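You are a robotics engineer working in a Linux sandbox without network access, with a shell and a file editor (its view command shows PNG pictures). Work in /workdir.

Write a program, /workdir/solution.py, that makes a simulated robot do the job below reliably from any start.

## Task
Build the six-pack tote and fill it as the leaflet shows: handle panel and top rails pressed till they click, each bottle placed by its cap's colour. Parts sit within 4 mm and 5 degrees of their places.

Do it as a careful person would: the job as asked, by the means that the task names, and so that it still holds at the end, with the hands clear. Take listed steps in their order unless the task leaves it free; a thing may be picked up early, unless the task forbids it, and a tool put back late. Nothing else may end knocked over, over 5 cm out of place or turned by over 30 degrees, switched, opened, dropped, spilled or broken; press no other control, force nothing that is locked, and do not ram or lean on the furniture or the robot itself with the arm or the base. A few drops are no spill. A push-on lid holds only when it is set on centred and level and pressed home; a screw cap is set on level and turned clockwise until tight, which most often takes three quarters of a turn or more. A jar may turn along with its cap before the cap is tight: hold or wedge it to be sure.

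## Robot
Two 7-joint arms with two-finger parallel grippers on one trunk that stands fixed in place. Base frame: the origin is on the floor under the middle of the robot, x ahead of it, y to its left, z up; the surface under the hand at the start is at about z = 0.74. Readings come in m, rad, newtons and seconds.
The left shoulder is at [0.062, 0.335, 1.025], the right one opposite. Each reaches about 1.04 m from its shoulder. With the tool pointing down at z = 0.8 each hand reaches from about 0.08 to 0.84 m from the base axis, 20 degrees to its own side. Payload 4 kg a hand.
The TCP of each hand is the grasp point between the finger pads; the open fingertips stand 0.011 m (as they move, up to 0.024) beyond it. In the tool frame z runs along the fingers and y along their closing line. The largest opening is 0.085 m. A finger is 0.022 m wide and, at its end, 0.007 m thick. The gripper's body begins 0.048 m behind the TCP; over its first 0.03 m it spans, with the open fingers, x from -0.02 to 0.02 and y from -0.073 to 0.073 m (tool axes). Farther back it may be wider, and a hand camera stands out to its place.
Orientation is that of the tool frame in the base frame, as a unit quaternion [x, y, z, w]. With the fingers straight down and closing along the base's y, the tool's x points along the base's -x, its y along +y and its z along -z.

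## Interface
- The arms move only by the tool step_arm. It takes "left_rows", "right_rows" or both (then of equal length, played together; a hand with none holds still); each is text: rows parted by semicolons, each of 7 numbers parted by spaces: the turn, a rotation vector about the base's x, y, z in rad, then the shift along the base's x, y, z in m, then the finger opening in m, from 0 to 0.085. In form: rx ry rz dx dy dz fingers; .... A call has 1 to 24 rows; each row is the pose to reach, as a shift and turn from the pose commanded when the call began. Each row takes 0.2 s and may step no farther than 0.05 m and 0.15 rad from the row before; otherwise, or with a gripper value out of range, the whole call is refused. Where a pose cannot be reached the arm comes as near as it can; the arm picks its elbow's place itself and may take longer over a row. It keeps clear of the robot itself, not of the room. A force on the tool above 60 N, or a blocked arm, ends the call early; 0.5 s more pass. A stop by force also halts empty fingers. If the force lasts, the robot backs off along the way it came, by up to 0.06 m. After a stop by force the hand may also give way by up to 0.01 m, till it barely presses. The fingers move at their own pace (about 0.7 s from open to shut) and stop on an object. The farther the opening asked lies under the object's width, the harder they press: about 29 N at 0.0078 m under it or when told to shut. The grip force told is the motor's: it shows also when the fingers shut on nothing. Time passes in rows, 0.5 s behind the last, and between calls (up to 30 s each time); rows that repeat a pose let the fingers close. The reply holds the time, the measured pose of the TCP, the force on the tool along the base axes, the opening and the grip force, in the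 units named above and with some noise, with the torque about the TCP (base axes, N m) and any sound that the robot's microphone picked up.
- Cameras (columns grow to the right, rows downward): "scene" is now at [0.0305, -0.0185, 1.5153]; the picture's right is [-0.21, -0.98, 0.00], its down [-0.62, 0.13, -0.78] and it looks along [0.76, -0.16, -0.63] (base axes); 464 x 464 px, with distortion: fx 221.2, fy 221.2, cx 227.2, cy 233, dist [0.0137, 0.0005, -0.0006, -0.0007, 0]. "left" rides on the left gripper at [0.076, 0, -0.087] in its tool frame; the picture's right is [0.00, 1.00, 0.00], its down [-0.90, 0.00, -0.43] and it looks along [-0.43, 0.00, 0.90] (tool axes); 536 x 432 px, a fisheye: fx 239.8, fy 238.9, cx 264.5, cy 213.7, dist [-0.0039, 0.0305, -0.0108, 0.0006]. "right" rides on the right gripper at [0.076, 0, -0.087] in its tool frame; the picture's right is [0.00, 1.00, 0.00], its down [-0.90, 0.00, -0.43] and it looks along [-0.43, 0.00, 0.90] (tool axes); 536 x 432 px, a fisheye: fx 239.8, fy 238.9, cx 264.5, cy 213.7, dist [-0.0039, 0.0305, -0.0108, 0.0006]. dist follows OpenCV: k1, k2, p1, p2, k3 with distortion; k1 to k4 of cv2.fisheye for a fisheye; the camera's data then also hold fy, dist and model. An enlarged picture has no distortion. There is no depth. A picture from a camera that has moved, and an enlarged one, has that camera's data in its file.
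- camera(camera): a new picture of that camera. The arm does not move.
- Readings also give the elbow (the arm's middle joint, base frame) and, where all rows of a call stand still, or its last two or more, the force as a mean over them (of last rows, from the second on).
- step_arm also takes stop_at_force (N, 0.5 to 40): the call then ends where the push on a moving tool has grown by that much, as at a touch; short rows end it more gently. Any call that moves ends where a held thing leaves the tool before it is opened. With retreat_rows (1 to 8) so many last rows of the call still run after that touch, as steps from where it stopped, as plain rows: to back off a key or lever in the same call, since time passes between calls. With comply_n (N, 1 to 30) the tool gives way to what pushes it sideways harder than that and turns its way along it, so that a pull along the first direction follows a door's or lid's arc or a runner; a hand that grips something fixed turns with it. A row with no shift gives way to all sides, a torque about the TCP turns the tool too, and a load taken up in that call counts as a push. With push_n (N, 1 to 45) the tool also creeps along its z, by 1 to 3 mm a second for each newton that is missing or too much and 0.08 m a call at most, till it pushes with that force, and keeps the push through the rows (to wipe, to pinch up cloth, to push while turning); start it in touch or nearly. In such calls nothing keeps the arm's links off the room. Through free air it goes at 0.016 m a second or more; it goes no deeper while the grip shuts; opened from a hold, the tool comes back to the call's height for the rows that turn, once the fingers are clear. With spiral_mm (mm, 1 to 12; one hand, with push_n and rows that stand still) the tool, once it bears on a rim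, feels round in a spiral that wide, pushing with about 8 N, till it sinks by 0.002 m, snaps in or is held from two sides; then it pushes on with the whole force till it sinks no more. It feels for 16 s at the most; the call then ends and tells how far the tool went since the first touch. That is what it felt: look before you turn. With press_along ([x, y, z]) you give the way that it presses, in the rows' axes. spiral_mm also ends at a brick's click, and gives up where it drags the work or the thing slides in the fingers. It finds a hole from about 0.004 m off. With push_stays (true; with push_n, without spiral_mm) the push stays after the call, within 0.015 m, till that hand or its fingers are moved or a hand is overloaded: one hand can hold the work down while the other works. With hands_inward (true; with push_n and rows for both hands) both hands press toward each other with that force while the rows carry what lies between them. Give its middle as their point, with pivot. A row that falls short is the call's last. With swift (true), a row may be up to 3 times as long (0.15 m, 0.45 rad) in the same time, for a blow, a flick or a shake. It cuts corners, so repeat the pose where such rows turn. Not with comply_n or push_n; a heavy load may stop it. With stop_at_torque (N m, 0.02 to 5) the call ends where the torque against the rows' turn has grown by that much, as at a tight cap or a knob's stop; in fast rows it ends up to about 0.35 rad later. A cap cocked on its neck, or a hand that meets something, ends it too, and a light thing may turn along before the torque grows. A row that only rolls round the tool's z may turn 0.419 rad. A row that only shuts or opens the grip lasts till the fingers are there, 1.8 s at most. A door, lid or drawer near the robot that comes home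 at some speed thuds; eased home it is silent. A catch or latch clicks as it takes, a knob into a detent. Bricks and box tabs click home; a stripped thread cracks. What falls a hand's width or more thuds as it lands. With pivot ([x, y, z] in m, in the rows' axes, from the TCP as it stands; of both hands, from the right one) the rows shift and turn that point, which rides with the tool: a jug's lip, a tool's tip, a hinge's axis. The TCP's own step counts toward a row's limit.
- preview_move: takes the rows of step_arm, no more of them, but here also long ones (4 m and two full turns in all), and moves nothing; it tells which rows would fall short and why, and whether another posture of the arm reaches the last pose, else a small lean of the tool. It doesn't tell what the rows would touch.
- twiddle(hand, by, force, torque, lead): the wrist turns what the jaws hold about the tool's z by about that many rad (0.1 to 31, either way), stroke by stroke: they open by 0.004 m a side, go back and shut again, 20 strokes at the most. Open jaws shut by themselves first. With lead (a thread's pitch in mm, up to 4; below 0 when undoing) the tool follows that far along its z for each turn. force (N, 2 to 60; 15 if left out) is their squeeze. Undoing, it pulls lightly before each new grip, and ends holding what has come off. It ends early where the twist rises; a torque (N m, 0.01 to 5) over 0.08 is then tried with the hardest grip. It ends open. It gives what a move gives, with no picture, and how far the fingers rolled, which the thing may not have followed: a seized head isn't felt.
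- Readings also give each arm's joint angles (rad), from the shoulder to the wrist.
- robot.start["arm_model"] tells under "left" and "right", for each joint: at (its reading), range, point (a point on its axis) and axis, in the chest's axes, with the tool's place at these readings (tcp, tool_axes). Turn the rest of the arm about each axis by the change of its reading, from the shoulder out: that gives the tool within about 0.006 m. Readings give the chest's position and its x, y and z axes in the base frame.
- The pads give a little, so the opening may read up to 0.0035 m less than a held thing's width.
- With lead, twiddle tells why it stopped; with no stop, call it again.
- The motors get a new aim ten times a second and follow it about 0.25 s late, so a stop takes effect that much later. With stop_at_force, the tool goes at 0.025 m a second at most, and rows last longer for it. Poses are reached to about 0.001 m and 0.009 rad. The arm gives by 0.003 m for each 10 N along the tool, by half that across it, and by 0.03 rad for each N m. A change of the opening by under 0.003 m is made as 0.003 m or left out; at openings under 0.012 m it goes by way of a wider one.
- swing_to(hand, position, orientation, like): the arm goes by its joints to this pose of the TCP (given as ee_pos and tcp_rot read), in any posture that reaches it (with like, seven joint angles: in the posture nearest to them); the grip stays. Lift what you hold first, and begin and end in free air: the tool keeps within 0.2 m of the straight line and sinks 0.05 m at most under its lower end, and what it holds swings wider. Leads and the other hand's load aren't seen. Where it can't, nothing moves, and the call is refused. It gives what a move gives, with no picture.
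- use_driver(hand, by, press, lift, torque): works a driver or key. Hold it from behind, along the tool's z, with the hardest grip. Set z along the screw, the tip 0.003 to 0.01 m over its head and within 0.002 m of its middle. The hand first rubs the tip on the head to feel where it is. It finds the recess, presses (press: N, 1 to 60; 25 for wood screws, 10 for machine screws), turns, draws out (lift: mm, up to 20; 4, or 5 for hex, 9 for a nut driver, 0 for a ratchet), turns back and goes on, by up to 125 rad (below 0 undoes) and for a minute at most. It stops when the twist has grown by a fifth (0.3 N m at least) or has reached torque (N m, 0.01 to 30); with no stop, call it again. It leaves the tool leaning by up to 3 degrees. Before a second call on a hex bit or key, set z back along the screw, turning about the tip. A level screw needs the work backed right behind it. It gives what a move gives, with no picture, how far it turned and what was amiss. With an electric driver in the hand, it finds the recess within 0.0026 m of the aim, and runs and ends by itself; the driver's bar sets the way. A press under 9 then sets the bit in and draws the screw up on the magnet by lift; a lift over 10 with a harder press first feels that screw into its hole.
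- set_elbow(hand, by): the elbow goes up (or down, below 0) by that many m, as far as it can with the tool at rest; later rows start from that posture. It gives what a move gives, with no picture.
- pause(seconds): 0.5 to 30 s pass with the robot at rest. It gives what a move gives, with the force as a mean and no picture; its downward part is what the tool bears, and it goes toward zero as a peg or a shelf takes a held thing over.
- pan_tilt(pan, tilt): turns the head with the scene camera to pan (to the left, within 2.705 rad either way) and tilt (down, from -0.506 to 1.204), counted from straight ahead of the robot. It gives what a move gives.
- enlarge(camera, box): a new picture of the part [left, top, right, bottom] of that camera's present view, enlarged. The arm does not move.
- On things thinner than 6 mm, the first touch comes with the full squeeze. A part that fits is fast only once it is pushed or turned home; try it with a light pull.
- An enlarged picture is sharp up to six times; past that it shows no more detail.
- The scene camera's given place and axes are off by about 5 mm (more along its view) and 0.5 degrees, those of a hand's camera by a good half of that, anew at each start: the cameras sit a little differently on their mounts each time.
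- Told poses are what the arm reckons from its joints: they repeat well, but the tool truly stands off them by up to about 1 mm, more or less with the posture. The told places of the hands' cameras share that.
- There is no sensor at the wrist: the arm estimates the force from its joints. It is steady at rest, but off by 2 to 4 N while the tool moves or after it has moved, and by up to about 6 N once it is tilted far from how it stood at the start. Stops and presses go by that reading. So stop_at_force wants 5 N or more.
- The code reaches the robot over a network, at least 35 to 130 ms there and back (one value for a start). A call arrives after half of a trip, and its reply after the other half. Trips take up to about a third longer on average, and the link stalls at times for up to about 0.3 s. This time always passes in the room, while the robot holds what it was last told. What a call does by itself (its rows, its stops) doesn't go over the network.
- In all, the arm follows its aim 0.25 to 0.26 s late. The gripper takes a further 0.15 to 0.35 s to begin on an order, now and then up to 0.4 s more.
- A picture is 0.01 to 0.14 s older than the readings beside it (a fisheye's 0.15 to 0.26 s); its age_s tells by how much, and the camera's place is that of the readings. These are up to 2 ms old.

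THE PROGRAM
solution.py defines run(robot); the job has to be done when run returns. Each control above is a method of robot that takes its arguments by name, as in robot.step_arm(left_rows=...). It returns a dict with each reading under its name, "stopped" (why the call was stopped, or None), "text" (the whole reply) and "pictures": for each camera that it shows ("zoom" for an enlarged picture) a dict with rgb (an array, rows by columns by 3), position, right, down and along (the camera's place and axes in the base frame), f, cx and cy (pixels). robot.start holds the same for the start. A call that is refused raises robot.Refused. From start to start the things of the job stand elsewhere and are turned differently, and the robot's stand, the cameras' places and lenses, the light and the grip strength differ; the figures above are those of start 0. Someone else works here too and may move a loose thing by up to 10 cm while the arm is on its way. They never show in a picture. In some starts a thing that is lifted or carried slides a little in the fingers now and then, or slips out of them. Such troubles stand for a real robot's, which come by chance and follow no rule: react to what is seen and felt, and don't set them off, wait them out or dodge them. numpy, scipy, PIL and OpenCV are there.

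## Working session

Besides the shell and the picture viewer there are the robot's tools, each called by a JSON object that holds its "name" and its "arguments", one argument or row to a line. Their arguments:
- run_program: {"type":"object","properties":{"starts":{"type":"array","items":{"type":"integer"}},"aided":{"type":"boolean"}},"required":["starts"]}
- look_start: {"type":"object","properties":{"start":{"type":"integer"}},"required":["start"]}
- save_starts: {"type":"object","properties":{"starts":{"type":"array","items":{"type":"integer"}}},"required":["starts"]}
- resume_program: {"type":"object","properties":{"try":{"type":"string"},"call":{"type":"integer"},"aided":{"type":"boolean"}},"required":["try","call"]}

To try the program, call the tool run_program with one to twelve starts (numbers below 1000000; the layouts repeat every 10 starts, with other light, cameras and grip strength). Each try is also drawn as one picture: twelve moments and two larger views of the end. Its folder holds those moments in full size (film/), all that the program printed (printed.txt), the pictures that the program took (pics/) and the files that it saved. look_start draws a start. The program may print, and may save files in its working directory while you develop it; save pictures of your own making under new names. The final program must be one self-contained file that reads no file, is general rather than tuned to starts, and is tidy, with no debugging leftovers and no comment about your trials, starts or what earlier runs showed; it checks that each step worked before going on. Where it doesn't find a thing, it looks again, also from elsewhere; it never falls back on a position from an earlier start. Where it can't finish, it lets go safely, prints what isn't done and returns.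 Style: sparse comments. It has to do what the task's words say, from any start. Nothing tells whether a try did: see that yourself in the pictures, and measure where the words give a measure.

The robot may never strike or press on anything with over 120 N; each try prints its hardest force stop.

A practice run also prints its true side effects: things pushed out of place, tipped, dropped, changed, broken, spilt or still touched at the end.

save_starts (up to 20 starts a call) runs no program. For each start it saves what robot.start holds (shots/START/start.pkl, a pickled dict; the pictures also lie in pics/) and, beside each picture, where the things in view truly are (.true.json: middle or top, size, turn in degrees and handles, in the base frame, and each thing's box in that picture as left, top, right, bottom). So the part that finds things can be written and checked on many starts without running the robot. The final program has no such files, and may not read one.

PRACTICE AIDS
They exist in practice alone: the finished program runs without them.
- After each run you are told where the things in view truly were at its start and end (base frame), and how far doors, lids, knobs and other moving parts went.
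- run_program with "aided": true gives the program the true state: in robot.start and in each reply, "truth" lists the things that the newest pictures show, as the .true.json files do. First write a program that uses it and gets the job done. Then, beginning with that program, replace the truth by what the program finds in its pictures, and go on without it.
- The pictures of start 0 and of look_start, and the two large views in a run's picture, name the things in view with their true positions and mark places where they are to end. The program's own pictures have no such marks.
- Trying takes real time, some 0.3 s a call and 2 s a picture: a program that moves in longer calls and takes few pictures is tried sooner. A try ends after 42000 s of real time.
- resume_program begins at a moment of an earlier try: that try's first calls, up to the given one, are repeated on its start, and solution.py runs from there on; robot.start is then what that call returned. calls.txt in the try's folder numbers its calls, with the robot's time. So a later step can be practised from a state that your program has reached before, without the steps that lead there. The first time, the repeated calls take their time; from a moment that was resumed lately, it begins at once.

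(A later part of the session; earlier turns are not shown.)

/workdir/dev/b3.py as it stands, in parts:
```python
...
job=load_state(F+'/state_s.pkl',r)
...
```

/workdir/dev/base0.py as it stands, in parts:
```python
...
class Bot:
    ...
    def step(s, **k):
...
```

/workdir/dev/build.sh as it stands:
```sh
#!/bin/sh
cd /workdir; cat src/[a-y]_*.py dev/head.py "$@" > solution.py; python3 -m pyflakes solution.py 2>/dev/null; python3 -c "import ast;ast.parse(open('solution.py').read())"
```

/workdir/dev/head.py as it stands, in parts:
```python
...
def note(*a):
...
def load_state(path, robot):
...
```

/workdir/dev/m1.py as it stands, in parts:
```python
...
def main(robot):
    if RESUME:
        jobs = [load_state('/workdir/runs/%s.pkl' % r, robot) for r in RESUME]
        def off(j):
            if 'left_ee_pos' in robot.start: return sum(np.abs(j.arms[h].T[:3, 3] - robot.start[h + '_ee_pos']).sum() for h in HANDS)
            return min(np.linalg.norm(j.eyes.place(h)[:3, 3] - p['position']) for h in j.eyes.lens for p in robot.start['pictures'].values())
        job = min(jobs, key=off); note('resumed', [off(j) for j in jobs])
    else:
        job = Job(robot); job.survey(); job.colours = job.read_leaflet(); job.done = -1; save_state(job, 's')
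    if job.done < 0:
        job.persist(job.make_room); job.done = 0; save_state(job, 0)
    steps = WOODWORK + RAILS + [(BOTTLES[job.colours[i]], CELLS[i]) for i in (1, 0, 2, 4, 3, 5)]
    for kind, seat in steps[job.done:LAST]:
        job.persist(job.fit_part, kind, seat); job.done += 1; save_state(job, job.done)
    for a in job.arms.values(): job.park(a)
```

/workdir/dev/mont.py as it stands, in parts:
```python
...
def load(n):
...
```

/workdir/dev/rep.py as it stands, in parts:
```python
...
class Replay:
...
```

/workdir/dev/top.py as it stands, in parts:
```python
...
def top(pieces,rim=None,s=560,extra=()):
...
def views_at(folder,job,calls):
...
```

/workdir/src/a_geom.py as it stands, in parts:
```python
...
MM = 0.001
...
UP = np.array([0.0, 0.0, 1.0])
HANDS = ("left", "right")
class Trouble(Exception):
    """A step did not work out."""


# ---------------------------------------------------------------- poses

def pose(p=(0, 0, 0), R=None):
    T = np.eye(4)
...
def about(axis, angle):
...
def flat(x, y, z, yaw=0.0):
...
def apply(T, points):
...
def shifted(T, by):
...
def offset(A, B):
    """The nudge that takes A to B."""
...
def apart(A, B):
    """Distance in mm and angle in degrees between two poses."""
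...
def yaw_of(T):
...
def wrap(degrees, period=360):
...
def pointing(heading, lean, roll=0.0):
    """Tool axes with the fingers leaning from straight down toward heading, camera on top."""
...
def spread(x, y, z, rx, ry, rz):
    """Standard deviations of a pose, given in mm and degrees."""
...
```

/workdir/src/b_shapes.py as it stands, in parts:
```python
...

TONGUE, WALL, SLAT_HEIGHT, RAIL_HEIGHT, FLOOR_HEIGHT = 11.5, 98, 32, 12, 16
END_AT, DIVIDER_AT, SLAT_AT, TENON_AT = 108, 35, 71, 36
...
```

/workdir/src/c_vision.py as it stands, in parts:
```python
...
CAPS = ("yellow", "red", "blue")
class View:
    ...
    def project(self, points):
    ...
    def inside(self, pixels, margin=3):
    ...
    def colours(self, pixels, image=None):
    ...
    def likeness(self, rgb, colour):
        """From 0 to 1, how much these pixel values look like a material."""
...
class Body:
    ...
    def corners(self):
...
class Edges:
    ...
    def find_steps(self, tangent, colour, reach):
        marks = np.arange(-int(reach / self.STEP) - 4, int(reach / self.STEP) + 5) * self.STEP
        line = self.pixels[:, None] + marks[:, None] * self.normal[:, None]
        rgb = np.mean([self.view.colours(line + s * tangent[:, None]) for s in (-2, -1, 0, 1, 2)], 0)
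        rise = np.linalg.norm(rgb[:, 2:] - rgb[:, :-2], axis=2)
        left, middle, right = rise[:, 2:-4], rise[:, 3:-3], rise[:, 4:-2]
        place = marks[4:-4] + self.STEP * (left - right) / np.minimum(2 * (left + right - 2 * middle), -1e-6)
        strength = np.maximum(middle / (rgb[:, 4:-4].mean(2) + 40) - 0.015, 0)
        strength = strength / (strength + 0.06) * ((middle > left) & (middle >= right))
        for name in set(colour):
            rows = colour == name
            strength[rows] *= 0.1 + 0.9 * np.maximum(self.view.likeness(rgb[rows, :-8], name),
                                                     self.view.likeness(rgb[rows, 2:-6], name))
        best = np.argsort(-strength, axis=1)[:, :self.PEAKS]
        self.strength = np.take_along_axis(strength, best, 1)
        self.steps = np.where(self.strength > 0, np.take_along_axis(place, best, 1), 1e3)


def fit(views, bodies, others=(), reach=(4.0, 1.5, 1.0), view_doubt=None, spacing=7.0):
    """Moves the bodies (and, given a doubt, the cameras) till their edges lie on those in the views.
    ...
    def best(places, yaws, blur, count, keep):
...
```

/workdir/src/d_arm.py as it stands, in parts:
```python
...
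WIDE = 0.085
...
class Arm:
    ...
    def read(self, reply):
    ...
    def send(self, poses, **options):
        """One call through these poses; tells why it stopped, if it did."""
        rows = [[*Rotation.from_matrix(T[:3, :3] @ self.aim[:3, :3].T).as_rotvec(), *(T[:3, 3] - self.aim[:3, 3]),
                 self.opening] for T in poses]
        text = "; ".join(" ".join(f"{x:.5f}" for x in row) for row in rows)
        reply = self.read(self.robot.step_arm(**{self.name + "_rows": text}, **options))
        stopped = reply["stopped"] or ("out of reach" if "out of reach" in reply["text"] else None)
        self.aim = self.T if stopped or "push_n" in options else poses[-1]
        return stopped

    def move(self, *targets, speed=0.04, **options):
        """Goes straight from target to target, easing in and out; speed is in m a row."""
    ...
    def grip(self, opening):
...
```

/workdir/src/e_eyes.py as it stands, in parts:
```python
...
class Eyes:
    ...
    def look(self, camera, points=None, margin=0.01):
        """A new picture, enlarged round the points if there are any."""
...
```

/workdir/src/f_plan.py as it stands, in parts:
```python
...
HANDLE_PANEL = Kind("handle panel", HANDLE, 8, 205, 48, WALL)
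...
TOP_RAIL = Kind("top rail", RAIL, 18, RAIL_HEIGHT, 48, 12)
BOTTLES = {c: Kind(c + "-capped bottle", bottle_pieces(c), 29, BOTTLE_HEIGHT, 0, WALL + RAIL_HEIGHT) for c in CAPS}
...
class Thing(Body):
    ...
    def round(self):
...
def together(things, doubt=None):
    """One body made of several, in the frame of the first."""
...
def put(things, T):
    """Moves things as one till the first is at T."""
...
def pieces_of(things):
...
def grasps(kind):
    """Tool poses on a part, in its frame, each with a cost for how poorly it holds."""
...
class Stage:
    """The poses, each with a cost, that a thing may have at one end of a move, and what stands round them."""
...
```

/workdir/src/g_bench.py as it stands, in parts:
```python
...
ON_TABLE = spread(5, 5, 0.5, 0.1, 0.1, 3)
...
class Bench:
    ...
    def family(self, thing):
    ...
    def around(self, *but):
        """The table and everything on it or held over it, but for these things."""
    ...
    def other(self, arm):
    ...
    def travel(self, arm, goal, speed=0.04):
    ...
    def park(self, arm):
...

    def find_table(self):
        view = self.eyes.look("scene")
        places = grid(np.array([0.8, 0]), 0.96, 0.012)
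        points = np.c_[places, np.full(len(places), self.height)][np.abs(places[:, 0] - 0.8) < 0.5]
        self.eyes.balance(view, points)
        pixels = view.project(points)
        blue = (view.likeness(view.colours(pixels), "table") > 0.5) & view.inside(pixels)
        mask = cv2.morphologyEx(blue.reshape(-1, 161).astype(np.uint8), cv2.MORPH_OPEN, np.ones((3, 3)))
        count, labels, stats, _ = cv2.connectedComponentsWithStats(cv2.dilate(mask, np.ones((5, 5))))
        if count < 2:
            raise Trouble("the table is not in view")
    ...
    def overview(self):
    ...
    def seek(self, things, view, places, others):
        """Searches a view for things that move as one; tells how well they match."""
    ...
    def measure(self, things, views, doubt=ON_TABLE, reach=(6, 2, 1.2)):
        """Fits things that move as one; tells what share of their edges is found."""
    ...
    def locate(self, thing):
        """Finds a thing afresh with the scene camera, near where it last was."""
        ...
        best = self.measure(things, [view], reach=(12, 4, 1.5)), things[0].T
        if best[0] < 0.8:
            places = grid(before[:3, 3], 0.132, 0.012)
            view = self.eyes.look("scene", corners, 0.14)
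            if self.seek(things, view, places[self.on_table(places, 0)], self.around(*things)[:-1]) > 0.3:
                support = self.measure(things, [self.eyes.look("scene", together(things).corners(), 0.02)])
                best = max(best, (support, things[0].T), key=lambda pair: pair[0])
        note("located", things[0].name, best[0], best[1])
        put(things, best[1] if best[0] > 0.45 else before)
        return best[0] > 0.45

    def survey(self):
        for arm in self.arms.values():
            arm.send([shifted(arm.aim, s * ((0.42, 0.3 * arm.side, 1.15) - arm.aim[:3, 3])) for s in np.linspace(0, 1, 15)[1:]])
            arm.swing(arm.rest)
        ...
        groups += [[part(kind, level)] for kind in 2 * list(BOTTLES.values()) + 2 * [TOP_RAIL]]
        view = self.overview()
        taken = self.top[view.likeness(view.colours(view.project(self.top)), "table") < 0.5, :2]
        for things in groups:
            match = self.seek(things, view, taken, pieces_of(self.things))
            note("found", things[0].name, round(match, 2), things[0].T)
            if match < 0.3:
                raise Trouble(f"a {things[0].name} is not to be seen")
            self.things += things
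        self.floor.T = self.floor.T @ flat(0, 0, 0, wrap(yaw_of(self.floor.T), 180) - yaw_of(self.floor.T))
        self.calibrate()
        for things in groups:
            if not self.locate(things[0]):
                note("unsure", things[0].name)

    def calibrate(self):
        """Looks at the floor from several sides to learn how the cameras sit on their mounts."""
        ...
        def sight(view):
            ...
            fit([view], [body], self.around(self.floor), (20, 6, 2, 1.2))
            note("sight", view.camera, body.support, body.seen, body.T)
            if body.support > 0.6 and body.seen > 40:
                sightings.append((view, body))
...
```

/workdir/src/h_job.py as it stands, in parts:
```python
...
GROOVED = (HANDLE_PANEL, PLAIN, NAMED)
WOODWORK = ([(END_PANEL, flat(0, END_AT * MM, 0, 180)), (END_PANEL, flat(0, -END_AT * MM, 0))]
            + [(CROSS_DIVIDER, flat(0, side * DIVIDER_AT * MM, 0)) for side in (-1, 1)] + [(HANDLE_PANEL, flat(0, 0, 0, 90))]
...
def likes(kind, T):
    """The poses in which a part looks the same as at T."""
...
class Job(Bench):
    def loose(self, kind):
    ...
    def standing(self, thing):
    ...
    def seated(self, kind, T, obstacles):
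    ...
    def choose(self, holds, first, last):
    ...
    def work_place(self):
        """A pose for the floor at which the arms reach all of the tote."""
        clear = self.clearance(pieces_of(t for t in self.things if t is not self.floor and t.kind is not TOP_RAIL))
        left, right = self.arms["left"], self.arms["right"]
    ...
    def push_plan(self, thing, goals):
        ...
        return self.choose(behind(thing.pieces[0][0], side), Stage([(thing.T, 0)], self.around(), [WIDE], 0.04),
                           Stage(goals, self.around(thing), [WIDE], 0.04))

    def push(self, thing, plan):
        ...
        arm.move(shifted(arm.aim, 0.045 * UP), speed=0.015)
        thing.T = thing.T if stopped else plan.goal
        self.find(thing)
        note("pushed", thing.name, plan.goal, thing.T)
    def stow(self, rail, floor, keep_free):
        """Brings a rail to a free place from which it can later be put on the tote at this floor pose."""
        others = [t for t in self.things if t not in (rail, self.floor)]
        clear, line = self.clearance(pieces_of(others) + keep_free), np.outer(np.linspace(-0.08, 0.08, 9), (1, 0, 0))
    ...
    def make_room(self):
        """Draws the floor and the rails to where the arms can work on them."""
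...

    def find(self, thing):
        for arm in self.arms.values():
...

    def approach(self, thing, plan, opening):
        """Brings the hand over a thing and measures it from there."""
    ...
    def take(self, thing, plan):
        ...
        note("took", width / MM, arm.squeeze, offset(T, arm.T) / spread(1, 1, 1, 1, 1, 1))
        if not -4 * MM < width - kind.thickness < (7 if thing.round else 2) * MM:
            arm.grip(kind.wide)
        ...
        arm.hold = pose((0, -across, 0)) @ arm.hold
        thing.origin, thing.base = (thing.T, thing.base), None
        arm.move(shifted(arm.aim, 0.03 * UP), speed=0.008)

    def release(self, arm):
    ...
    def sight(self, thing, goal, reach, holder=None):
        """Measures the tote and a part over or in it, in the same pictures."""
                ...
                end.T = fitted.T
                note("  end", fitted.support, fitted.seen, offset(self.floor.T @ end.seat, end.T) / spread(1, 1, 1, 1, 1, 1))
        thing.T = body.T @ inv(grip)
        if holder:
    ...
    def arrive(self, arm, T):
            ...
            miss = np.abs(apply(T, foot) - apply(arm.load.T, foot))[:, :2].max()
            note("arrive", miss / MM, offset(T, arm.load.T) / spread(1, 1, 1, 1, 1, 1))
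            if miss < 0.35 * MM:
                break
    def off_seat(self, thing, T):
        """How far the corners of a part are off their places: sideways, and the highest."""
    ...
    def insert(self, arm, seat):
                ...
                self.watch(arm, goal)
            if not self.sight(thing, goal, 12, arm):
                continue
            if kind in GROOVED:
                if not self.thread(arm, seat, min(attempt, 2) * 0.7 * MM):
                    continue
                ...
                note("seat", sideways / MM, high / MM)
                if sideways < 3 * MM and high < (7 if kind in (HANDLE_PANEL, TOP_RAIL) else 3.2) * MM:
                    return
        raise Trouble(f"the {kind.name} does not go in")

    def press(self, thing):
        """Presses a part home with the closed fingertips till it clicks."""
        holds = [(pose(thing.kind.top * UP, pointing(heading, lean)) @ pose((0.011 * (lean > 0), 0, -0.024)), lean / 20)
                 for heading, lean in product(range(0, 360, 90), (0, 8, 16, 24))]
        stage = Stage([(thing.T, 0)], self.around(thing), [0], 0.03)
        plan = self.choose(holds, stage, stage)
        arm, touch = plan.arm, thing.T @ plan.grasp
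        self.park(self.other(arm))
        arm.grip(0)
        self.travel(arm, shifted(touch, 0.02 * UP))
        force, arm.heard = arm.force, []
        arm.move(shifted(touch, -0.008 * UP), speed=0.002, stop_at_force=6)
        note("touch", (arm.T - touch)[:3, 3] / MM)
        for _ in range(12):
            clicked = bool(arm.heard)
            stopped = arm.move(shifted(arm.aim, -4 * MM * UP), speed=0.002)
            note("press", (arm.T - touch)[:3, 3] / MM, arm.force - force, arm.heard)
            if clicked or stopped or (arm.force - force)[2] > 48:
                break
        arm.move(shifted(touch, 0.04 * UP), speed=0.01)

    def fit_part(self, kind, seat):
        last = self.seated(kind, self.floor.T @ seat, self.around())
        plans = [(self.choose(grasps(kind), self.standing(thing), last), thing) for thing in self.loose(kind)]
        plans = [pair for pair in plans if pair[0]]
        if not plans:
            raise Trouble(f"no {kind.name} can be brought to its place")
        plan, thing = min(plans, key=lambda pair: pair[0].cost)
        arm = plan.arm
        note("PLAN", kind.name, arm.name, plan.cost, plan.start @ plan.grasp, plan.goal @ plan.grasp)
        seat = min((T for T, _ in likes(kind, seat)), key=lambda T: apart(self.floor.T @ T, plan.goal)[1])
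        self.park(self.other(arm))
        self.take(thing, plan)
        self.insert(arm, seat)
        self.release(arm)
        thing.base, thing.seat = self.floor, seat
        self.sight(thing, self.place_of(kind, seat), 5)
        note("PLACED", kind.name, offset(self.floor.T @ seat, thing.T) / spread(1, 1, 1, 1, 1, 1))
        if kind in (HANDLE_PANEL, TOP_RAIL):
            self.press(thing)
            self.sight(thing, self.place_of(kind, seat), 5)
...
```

View /workdir/pics/a.png

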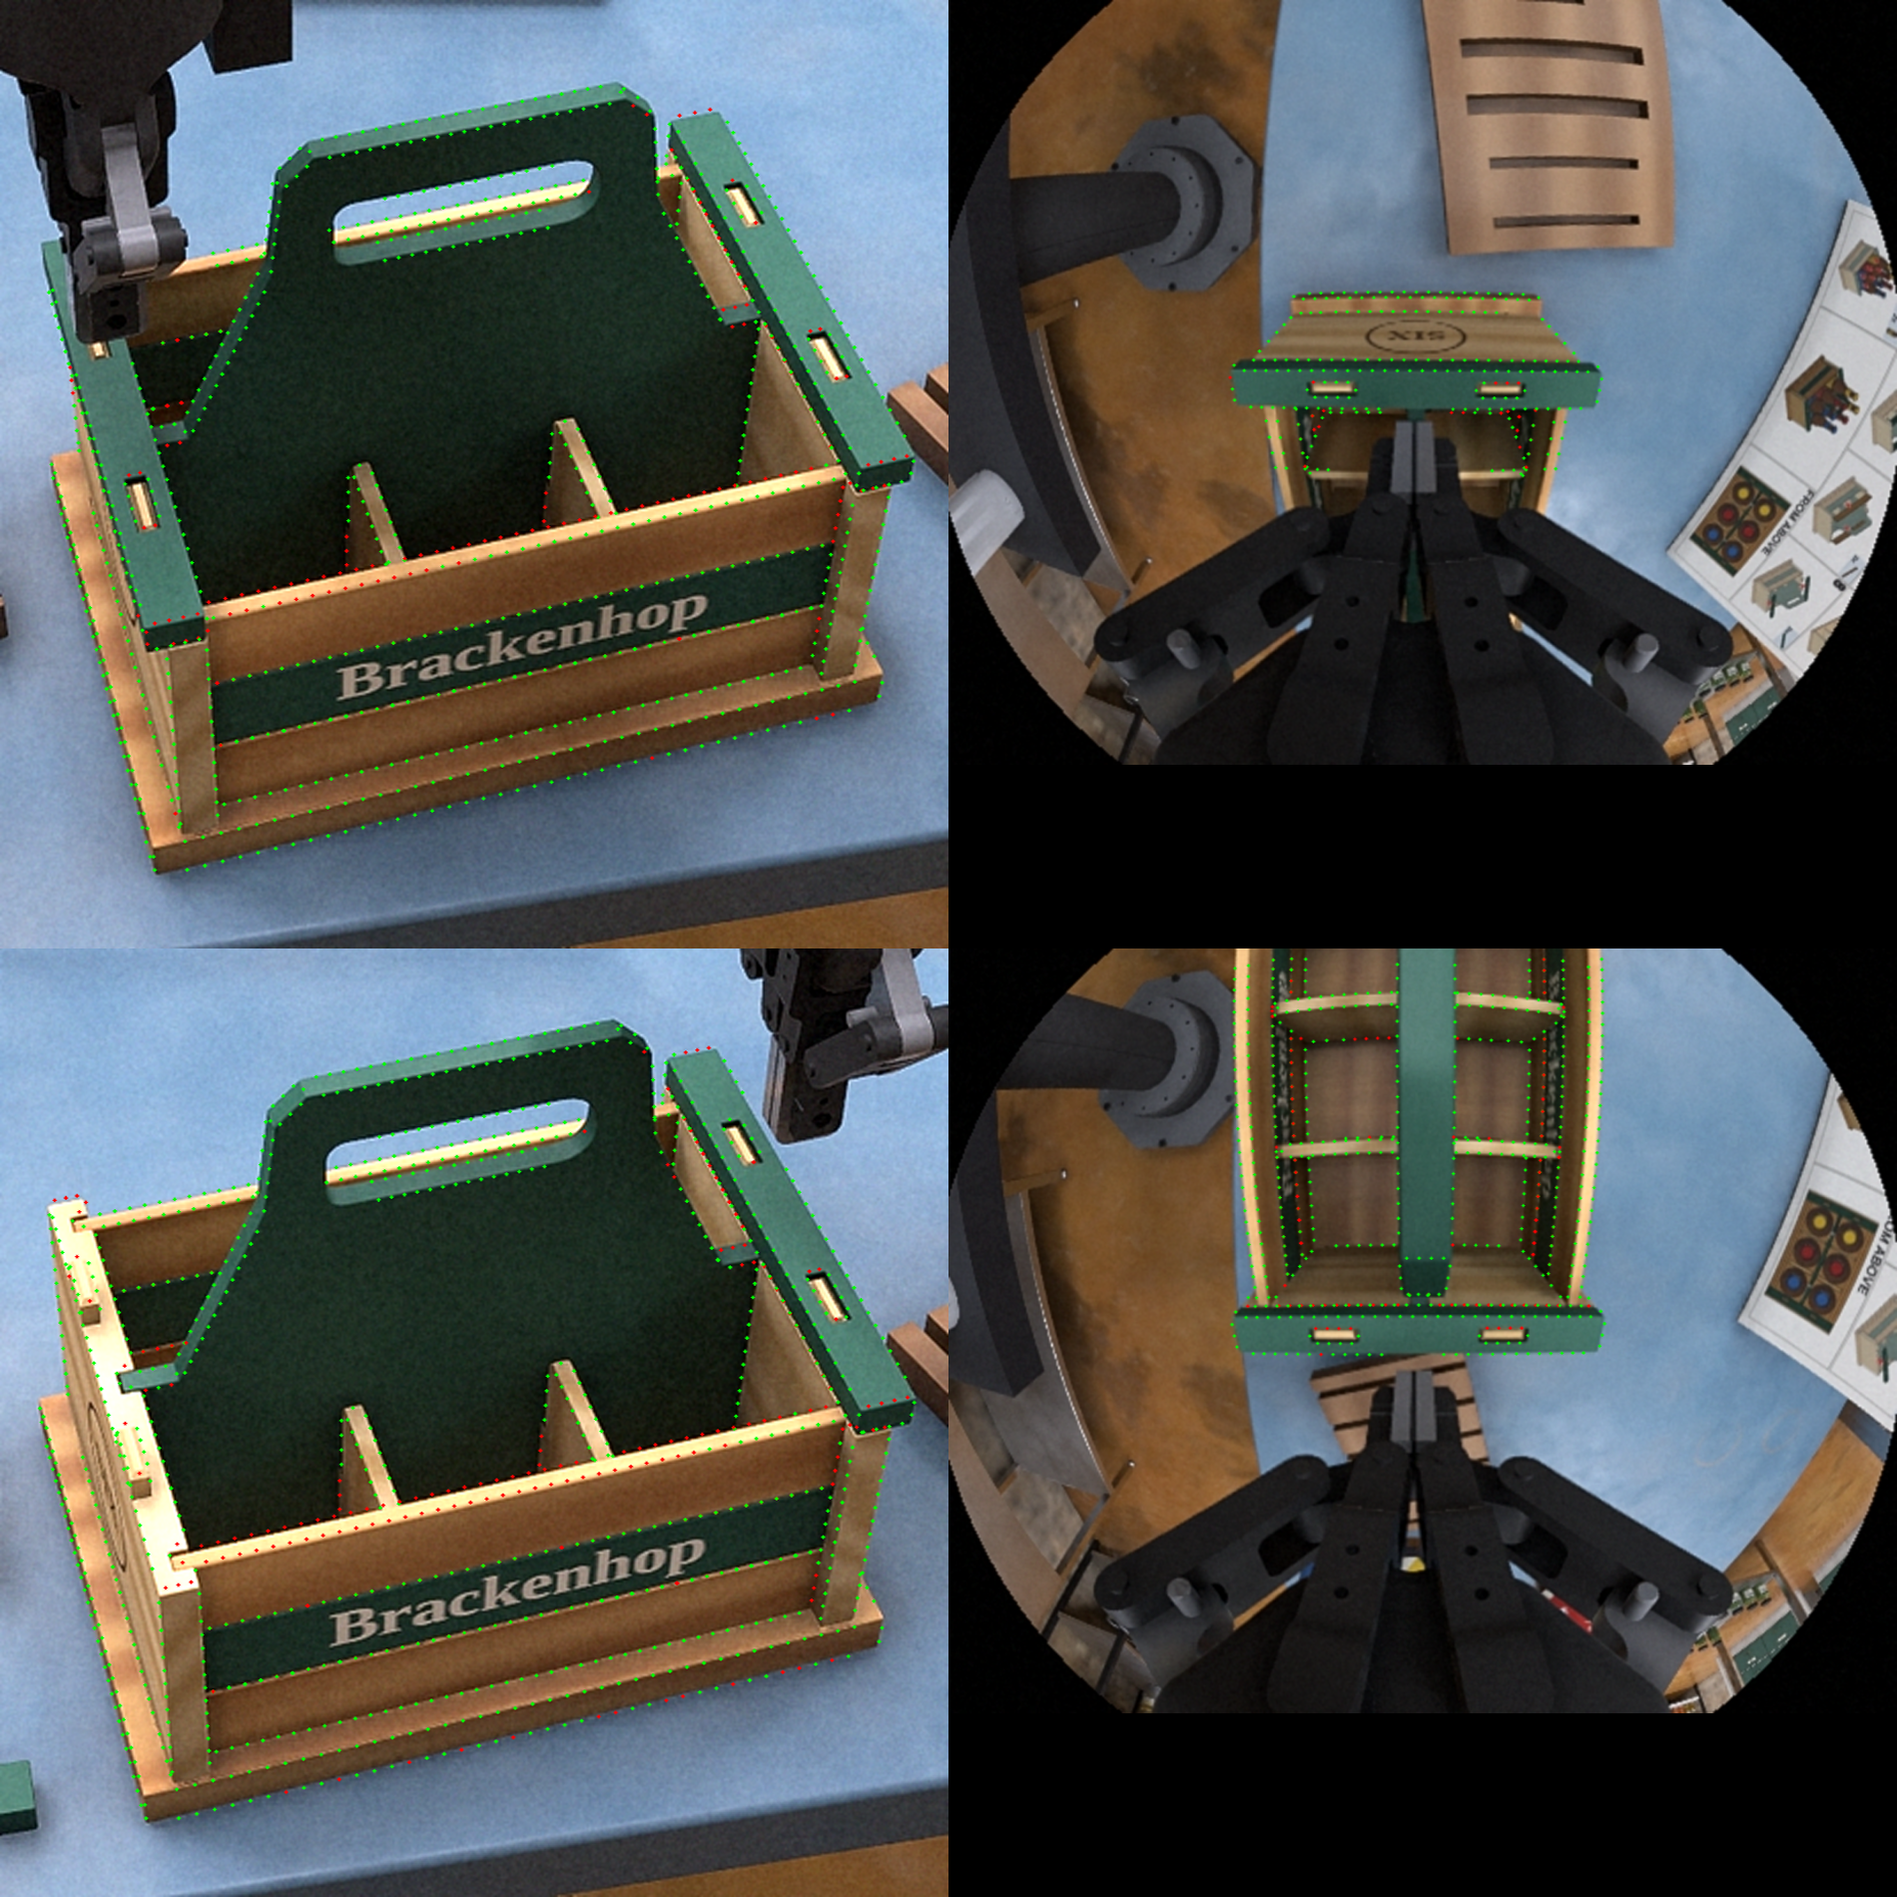

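```bash
cd /workdir; sed -i 's/= 11.5, 98, 32, 12, 16/= 11.5, 96, 32, 12, 16/' src/b_shapes.py
python3 - <<'E'
p='src/c_vision.py'; s=open(p).read()
s=s.replace("""            strength[rows] *= 0.1 + 0.9 * np.maximum(self.view.likeness(rgb[rows, :-8], name),
                                                     self.view.likeness(rgb[rows, 2:-6], name))
""","""            likeness = np.maximum(self.view.likeness(rgb[rows, :-8], name), self.view.likeness(rgb[rows, 2:-6], name))
            strength[rows] *= np.interp(likeness, (0, 1), (0.4 if name in CAPS else 0.1, 1))
""")
open(p,'w').write(s)
E
python3 dev/b3.py | cut -c1-40; cat > dev/b5.py <<'E'
exec(open('/workdir/dev/top.py').read())
rng=np.random.default_rng(0)
for F in ('runs/017_start1','runs/017_start7'):
    r=Replay(F); job=load_state(F+'/state_s.pkl',r)
    calls=[i+1 for i,(n,kw,rep) in enumerate(r.all[:12]) if n=='enlarge']
    v=views_at(F,job,calls[:1])[0]; v.blockers=[]
    for t in job.things:
        if t.base: continue
        fam=job.family(t); out=[]; t0=time.time()
        for d in (0,8,15,15,30,30,60,60,100):
            b=together(fam,spread(1.5,1.5,.5,.1,.1,.5)); a=rng.uniform(0,7); b.T=shifted(b.T,(d*MM*np.cos(a),d*MM*np.sin(a),0))
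            fit([v],[b],job.around(*fam),(2,),spacing=3); out.append('%.2f'%b.support)
            if d==0: n=b.seen
        print(t.name[:14].ljust(14),n,*out,'%.2fs'%((time.time()-t0)/9))
E
python3 dev/b5.py
```

```text
yellow 0.86/144 [-0.   0.9] 0.86/144 [-0
yellow 0.92/147 [0.2 0.1] 0.92/147 [0.2 
red 0.91/146 [1.3 0.7] 0.91/146 [1.3 0.7
red 0.90/145 [ 0.5 -0.8] 0.90/145 [ 0.5 
blue 0.88/144 [2.2 1.5] 0.89/144 [2.3 1.
blue 0.84/145 [-0.2 -0.7] 0.84/145 [-0.2
red 0.88/169 [-0.3 -0.5] 0.90/169 [-0.2 
yellow 0.92/187 [-1.  -0.6] 0.92/187 [-1
blue 0.82/180 [-1.5  0.1] 0.82/180 [-1.4
floor          191 0.99 0.69 0.81 0.81 0.37 0.66 0.31 0.40 0.27 0.01s
leaflet        119 0.65 0.76 0.64 0.58 0.57 0.25 0.37 0.48 0.23 0.01s
panel rack     447 0.88 0.78 0.74 0.59 0.28 0.27 0.28 0.29 0.21 0.01s
slat rack      359 0.86 0.85 0.42 0.44 0.42 0.32 0.23 0.34 0.21 0.01s
yellow-capped  146 0.95 0.88 0.34 0.32 0.33 0.45 0.35 0.41 0.37 0.01s
red-capped bot 146 0.92 0.92 0.34 0.36 0.49 0.48 0.30 0.34 0.13 0.01s
blue-capped bo 144 0.90 0.83 0.53 0.31 0.56 0.51 0.47 0.30 0.27 0.01s
yellow-capped  148 0.93 0.89 0.36 0.42 0.36 0.38 0.47 0.23 0.27 0.01s
red-capped bot 146 0.91 0.83 0.60 0.31 0.39 0.46 0.47 0.28 0.06 0.01s
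blue-capped bo 145 0.73 0.37 0.42 0.27 0.26 0.26 0.35 0.35 0.16 0.01s
top rail       70 0.93 0.55 0.28 0.39 0.13 0.06 0.02 0.05 0.01 0.00s
top rail       54 0.87 0.76 0.74 0.56 0.07 0.33 0.06 0.08 0.11 0.00s
floor          174 1.00 0.70 0.63 0.80 0.34 0.63 0.22 0.18 0.21 0.01s
leaflet        113 0.66 0.80 0.79 0.86 0.73 0.56 0.18 0.53 0.50 0.01s
panel rack     491 0.91 0.57 0.65 0.38 0.22 0.28 0.29 0.36 0.12 0.01s
slat rack      307 0.79 0.79 0.22 0.44 0.58 0.31 0.16 0.47 0.23 0.01s
yellow-capped  146 0.95 0.89 0.57 0.31 0.36 0.25 0.29 0.34 0.37 0.01s
red-capped bot 148 0.91 0.87 0.34 0.34 0.46 0.55 0.20 0.36 0.21 0.01s
blue-capped bo 145 0.92 0.87 0.49 0.59 0.28 0.23 0.08 0.25 0.43 0.01s
yellow-capped  146 0.93 0.93 0.40 0.27 0.52 0.21 0.17 0.19 0.27 0.01s
red-capped bot 145 0.93 0.88 0.26 0.32 0.23 0.40 0.25 0.24 0.29 0.01s
blue-capped bo 146 0.86 0.77 0.54 0.53 0.27 0.24 0.25 0.20 0.04 0.01s
top rail       69 0.94 0.85 0.52 0.73 0.70 0.35 0.01 0.02 0.00 0.00s
top rail       53 0.96 0.88 0.81 0.79 0.26 0.08 0.59 0.09 0.05 0.00s
```

```bash
cd /workdir; ls shots; python3 - <<'E'
import json,glob,numpy as np
for d in sorted(glob.glob('/workdir/shots/*'),key=lambda s:int(s.split('/')[-1]))[:10]:
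    f=[x for x in glob.glob(d+'/**/*scene*.true.json',recursive=True)][0]
    j=json.load(open(f)); j=j if isinstance(j,list) else list(j.values())[0] if len(j)==1 else j
    if d.endswith('/0'): print(str(j)[:400])
    T=j if isinstance(j,list) else j['things']
    e=[t for t in T if 'end panel' in t['name']]; dv=[t for t in T if 'divider' in t['name']]
    key=[k for k in e[0] if 'turn' in k][0]
    out=[]
    for t in e:
        v=np.array(t['middle'][:2])-np.mean([x['middle'][:2] for x in dv],0); out.append(round((t[key]-np.degrees(np.arctan2(v[1],v[0])))%360))
    print(d[-2:],out,[ (t['name'][:3],np.round(t['middle'][:2],2).tolist()) for t in T if 'bottle' in t['name']])
E
```

```text
0
1
2
3
4
5
6
7
8
9
{'time_s': 0.0, 'things': [{'name': 'tote floor', 'centre': [0.705, -0.185, 0.748], 'size': [0.248, 0.168, 0.016], 'yaw': -93.0, 'tilt': 0, 'foot_top_z': [0.74, 0.756], 'box': [204, 250, 263, 286]}, {'name': 'end panel', 'centre': [0.626, 0.095, 0.806], 'size': [0.012, 0.164, 0.118], 'yaw': -79.0, 'tilt': 0, 'foot_top_z': [0.746, 0.865], 'box': [160, 260, 176, 307]}, {'name': 'cross divider', 'cenTraceback (most recent call last):
  File "<stdin>", line 8, in <module>
IndexError: list index out of range
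```

```bash
cd /workdir; python3 - <<'E'
import json,glob,numpy as np
for d in sorted(glob.glob('/workdir/shots/*'),key=lambda s:int(s.split('/')[-1]))[:10]:
    f=[x for x in glob.glob(d+'/**/*scene*.true.json',recursive=True)][0]
    T=json.load(open(f))['things']
    e=[t for t in T if 'end panel' in t['name']]; dv=[t for t in T if 'divider' in t['name']]
    out=[]
    for t in e:
        v=np.array(t['centre'][:2])-np.mean([x['centre'][:2] for x in dv],0); out.append(round((t['yaw']-np.degrees(np.arctan2(v[1],v[0])))%360))
    print(d[-2:],out,[ (t['name'][:3],np.round(t['centre'][:2],2).tolist()) for t in T if 'bottle' in t['name']])
    if d.endswith('/0'): print({t['name']:(t['size'],t['foot_top_z']) for t in T})
E
```

```text
/0 [180, 179] [('yel', [0.6, 0.32]), ('red', [0.7, 0.33]), ('blu', [0.88, 0.15]), ('yel', [0.72, -0.68]), ('red', [0.83, -0.68])]
{'tote floor': ([0.248, 0.168, 0.016], [0.74, 0.756]), 'end panel': ([0.012, 0.164, 0.118], [0.746, 0.865]), 'cross divider': ([0.135, 0.006, 0.082], [0.746, 0.828]), 'plain slat': ([0.215, 0.006, 0.032], [0.746, 0.778]), 'name slat': ([0.215, 0.006, 0.032], [0.746, 0.778]), 'yellow-capped bottle': ([0.061, 0.061, 0.226], [0.74, 0.966]), 'red-capped bottle': ([0.061, 0.061, 0.226], [0.74, 0.966]), 'blue-capped bottle': ([0.061, 0.061, 0.226], [0.74, 0.966])}
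/1 [181, 180] [('yel', [0.57, 0.32]), ('red', [0.69, 0.31]), ('blu', [0.9, 0.36]), ('yel', [0.66, -0.6]), ('red', [0.86, -0.67])]
/2 [181, 181] [('yel', [0.6, 0.3]), ('red', [0.76, 0.38]), ('blu', [0.92, 0.29]), ('yel', [0.74, -0.61]), ('red', [0.94, -0.59])]
/3 [180, 180] [('yel', [0.62, 0.39]), ('red', [0.7, 0.3]), ('blu', [0.86, 0.4]), ('yel', [0.66, -0.59]), ('red', [0.86, -0.64])]
/4 [180, 180] [('yel', [0.6, 0.28]), ('red', [0.69, 0.31]), ('blu', [0.8, 0.24]), ('yel', [0.62, -0.59]), ('red', [0.9, -0.67])]
/5 [180, 179] [('yel', [0.57, 0.31]), ('red', [0.75, 0.31]), ('blu', [0.9, 0.3]), ('yel', [0.71, -0.64]), ('red', [0.89, -0.6])]
/6 [180, 180] [('yel', [0.6, 0.36]), ('red', [0.71, 0.27]), ('blu', [0.95, 0.23]), ('yel', [0.68, -0.61]), ('red', [0.89, -0.56])]
/7 [181, 180] [('yel', [0.61, 0.32]), ('red', [0.7, 0.29]), ('blu', [0.91, 0.25]), ('yel', [0.71, -0.61]), ('red', [0.94, -0.55])]
/8 [180, 180] [('yel', [0.57, 0.4]), ('red', [0.63, 0.3]), ('blu', [0.84, 0.28]), ('yel', [0.71, -0.62]), ('red', [0.85, -0.6])]
/9 [180, 180] [('yel', [0.59, 0.33]), ('red', [0.72, 0.33]), ('blu', [0.91, 0.34]), ('yel', [0.7, -0.64]), ('red', [0.9, -0.71])]
```

```bash
cd /workdir; python3 - <<'E'
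p='src/g_bench.py'; s=open(p).read()
s=s.replace('''    def survey(self):
        for arm in self.arms.values():
            arm.send(''','''    def viewpoints(self):
        """Views of the table: from the head, then from each free hand."""
        yield self.overview()
        x, y, z = self.top.mean(0)
        for arm in self.arms.values():
            for aside, heading in ((0.4, 0), (0.1, -30)) if not arm.load else ():
                self.travel(arm, pose((x - 0.18, y + aside * arm.side, z + 0.4), pointing(heading * arm.side, 45)))
                yield self.eyes.look(arm.name)
            self.park_free()

    def hunt(self, things):
        """Searches the whole table for things that move as one."""
        before = things[0].T
        for view in self.viewpoints():
            if self.seek(things, view, self.taken(view), self.around(*things)[:-1]) > 0.3:
                if self.measure(things, [self.eyes.look(view.camera, together(things).corners(), 0.03)], reach=(12, 4, 1.5)) > 0.6:
                    note("hunted", things[0].name, view.camera, things[0].T)
                    return True
        put(things, before)
        return False

    def taken(self, view):
        """The places on the table where a view shows something else than its top."""
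        pixels = view.project(self.top)
        return self.top[(view.likeness(view.colours(pixels), "table") < 0.5) & view.inside(pixels), :2]

    def find(self, thing):
        self.park_free()
        if not (self.locate(thing) or self.hunt(self.family(thing))):
            raise Trouble(f"the {thing.name} is not to be seen")

    def review(self):
        """Looks whether the things still stand where they did, and finds those that do not."""
        self.park_free()
        view = self.overview()
        for thing in self.things:
            if not thing.base and all(thing is not arm.load for arm in self.arms.values()):
                things = self.family(thing)
                body = together(things, ON_TABLE * 0.3)
                fit([view], [body], self.around(*things), (2,), spacing=3)
                if body.support < 0.72 and body.seen > 25:
                    before = thing.T
                    found = self.locate(thing)
                    if not found or apart(before, thing.T)[0] > 5:
                        note("MOVED", thing.name, found, body.support, before, thing.T)

    def read_cap(self, bottle):
        rim = apply(bottle.T, [about(2, a) @ (r * MM, 0, z * MM) for a in np.arange(16) * np.pi / 8 for r, z in ((9, 228), (14, 226))])
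        view = self.eyes.look("scene", rim)
        r, g, b = np.log(view.colours(view.project(rim)) / view.white + 4).mean(0)
        hues = {"yellow": (r + g) / 2 - b, "red": 1.3 * (r - g), "blue": b - r}
        bottle.kind = BOTTLES[max(hues, key=hues.get)]
        if bottle.name != bottle.kind.name or sorted(hues.values())[1] > 0.7 * max(hues.values()):
            note("CAP", bottle.name, hues)
        bottle.name = bottle.kind.name

    def survey(self):
        self.things = []
        for arm in self.arms.values():
            arm.send(''')
a=s.index("        view = self.overview()\n        taken ="); b=s.index("    def calibrate(self)")
s=s[:a]+'''        view = self.overview()
        for things in groups:
            if self.seek(things, view, self.taken(view), pieces_of(self.things)) < 0.3 and not self.hunt(things):
                raise Trouble(f"a {things[0].name} is not to be seen")
            self.things += things
        self.floor.T = self.floor.T @ flat(0, 0, 0, wrap(yaw_of(self.floor.T), 180) - yaw_of(self.floor.T))
        self.calibrate()
        for thing, *_ in groups:
            self.find(thing)
            if thing.round:
                self.read_cap(thing)

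'''+s[b:]
s=s.replace('''    def find_table(self):''','''    def park_free(self):
        for arm in self.arms.values():
            if not arm.load:
                self.park(arm)

    def find_table(self):''')
s=s.replace('''        note("located", things[0].name, best[0], best[1])
        put(things, best[1] if best[0] > 0.45 else before)
        return best[0] > 0.45''','''        if best[0] < 0.8:
            note("located", things[0].name, best[0], best[1])
        put(things, best[1] if best[0] > 0.55 else before)
        return best[0] > 0.55''')
s=s.replace('''            note("sight", view.camera, body.support, body.seen, body.T)\n''','')
s=s.replace('''        if best[0] < 0.8:
            places''','''        if best[0] < 0.75:
            places''')
open(p,'w').write(s)

p='src/h_job.py'; s=open(p).read()
a=s.index("    def find(self, thing):"); b=s.index("    def approach(self")
s=s[:a]+s[b:]
s=s.replace('''                           Stage(goals, self.around(thing), [WIDE], 0.04))''','''                           Stage(goals, self.around(*self.family(thing)), [WIDE], 0.04))''')
s=s.replace("        thing.T = thing.T if stopped else plan.goal\n","        put(self.family(thing), thing.T if stopped else plan.goal)\n")
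s=s.replace("pieces_of(t for t in self.things if t is not self.floor and t.kind is not TOP_RAIL))","pieces_of(t for t in self.things if t not in self.family(self.floor) and t.kind is not TOP_RAIL))")
s=s.replace("others = [t for t in self.things if t not in (rail, self.floor)]","others = [t for t in self.things if t not in (rail, *self.family(self.floor))]")
s=s.replace('''        if not -4 * MM < width - kind.thickness < (7 if thing.round else 2) * MM:''','''        if abs(width - kind.thickness) > (6 if thing.round else 3) * MM:''')
s=s.replace('''        thing.origin, thing.base = (thing.T, thing.base), None
        arm.move(shifted(arm.aim, 0.03 * UP), speed=0.008)''','''        thing.origin, thing.base = (thing.T, thing.base), None
        arm.move(shifted(arm.aim, (kind.entry + 0.02 if thing.origin[1] is self.floor else 0.03) * UP), speed=0.008)''')
a=s.index("    def press(self, thing):")
s=s[:a]+'''    def press(self, thing):
        """Presses a part home with the closed fingertips till it clicks."""
        self.review()
        for along in (0, 0.03, -0.03):
            holds = [(pose((along, 0, thing.kind.top), pointing(heading, lean)) @ pose((0.011 * (lean > 0), 0, -0.024)), lean / 20)
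                     for heading, lean in product(range(0, 360, 90), (0, 8, 16, 24))]
            stage = Stage([(thing.T, 0)], self.around(thing), [0], 0.03)
            plan = self.choose(holds, stage, stage)
            if not plan:
                continue
            arm = plan.arm
            self.park(self.other(arm))
            arm.grip(0)
            self.travel(arm, shifted(thing.T @ plan.grasp, 0.03 * UP))
            self.check(thing)
            touch = thing.T @ plan.grasp
            arm.move(shifted(touch, 0.012 * UP), speed=0.005)
            force = arm.force
            arm.move(shifted(touch, -0.008 * UP), speed=0.002, stop_at_force=6)
            for _ in range(14):
                stopped = arm.move(shifted(arm.aim, -4 * MM * UP), speed=0.002)
                if self.clicks() or stopped or (arm.force - force)[2] > 50 or (touch - arm.T)[2, 3] > 0.012:
                    break
            note("pressed", (arm.T - touch)[:3, 3] / MM, arm.force - force, self.clicks())
            arm.move(shifted(touch, 0.04 * UP), speed=0.01)
            if self.clicks():
                return self.check(thing)
        raise Trouble(f"the {thing.name} does not click")

    def clicks(self):
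        return sum("snap" in sound or "click" in sound for arm in self.arms.values() for sound in arm.heard)

    def check(self, thing):
        """Makes sure that a part sits in its seat."""
        if not self.sight(thing, self.floor.T @ thing.seat, 5):
            thing.T = self.floor.T @ thing.seat
            self.find(self.floor)
            raise Trouble(f"the {thing.name} is not seen in its place")
        sideways, high = self.off_seat(thing, self.floor.T @ thing.seat)
        note("CHECK", thing.name, offset(self.floor.T @ thing.seat, thing.T) / spread(1, 1, 1, 1, 1, 1))
        if sideways > 4.5 * MM or high > (7 if thing.kind in CLICKING and not self.clicks() else 3.5) * MM:
            thing.seat = None
            raise Trouble(f"the {thing.name} does not sit in its place")
        thing.T = self.floor.T @ thing.seat

    def fetch(self, kind, seat):
        """Picks up a part of this kind in a grip that suits its seat; tells the arm and which way round it is to go."""
        self.review()
        last = self.seated(kind, self.floor.T @ seat, self.around(*(t for t in self.loose(kind) if t.base is self.floor)))
        things = [t for t in self.loose(kind) if t.base is self.floor] or self.loose(kind)
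        plans = [(self.choose(grasps(kind), self.standing(thing), last), thing) for thing in things]
        plans = [pair for pair in plans if pair[0]]
        if not plans:
            self.make_room()
            raise Trouble(f"no {kind.name} can be brought to its place")
        plan, thing = min(plans, key=lambda pair: pair[0].cost)
        note("PLAN", kind.name, plan.arm.name, plan.cost, plan.start @ plan.grasp, plan.goal @ plan.grasp)
        thing.bound = min((T for T, _ in likes(kind, seat)), key=lambda T: apart(self.floor.T @ T, plan.goal)[1])
        self.take(thing, plan)
        return plan.arm

    def sitting(self, seat):
        return next((t for t in self.things if t.seat is not None and apart(t.seat, seat)[0] < 1), None)

    def fit_part(self, kind, seat):
        """Takes a part to its seat, going on from wherever an earlier attempt ended."""
        if not self.sitting(seat):
            arm = next((arm for arm in self.arms.values() if arm.load), None) or self.fetch(kind, seat)
            thing = arm.load
            for each in self.arms.values():
                each.heard = []
            self.insert(arm, thing.bound)
            self.release(arm)
            thing.base, thing.seat = self.floor, thing.bound
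        thing = self.sitting(seat)
        self.check(thing)
        if kind in CLICKING and not self.clicks():
            self.press(thing)

    def persist(self, step, *details):
        """Tries a step again for as long as that makes sense."""
        for attempt in range(7):
            try:
                return step(*details)
            except (Trouble, self.robot.Refused) as trouble:
                note("AGAIN", trouble)
                if attempt == 6 or isinstance(trouble, Dropped):
                    raise
'''
s=s.replace("WOODWORK = (","CLICKING = (HANDLE_PANEL, TOP_RAIL)\nWOODWORK = (")
s=s.replace("(7 if kind in (HANDLE_PANEL, TOP_RAIL) else 3.2)","(7 if kind in CLICKING else 3.2)")
s=s.replace('''            if not self.sight(thing, goal, 12, arm):
                continue
''','''            if not self.sight(thing, goal, 12, arm):
                self.find(self.floor)
                raise Trouble(f"the {kind.name} is not seen over the tote")
''')
s=s.replace('''        raise Trouble(f"the {kind.name} does not go in")''','''        arm.move(shifted(arm.aim, (goal[2, 3] + kind.entry + 0.02 - thing.T[2, 3]) * UP), speed=0.008)
        raise Trouble(f"the {kind.name} does not go in")''')
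s=s.replace('''                note("  end", fitted.support, fitted.seen, offset(self.floor.T @ end.seat, end.T) / spread(1, 1, 1, 1, 1, 1))\n''','')
s=s.replace('''            note("arrive", miss / MM, offset(T, arm.load.T) / spread(1, 1, 1, 1, 1, 1))\n''','')
open(p,'w').write(s)

p='src/a_geom.py'; s=open(p).read()
s=s.replace('''    """A step did not work out."""
''','''    """A step did not work out."""


class Dropped(Trouble):
    """The held thing has left the fingers."""
''')
open(p,'w').write(s)
p='src/d_arm.py'; s=open(p).read()
s=s.replace('''        self.aim = self.T if stopped or "push_n" in options else poses[-1]
''','''        self.aim = self.T if stopped else poses[-1]
        if self.load and (self.width < self.load.kind.thickness / 2 or "left the tool" in str(stopped)):
            note("DROP", self.load.name, self.load.T, self.width / MM)
            for camera in ("scene",) + HANDS:
                self.robot.camera(camera=camera)
            raise Dropped(f"the {self.load.name} has slipped out of the fingers")
''')
open(p,'w').write(s)
E
grep -n "def loose" -A2 src/h_job.py; sed -i "s/^RESUME, LAST = .*/RESUME, LAST = None, 99/" dev/m1.py; sed -i 's/job.survey(); job.colours/job.persist(job.survey); job.colours/' dev/m1.py; cat >> dev/m1.py <<'E'
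    note('DONE'); job.eyes.look('scene', together(job.family(job.floor)).corners(), 0.03)
E
dev/build.sh dev/m1.py
```

```text
46:    def loose(self, kind):
47-        return [t for t in self.things if t.kind is kind and t.seat is None]
48-
```

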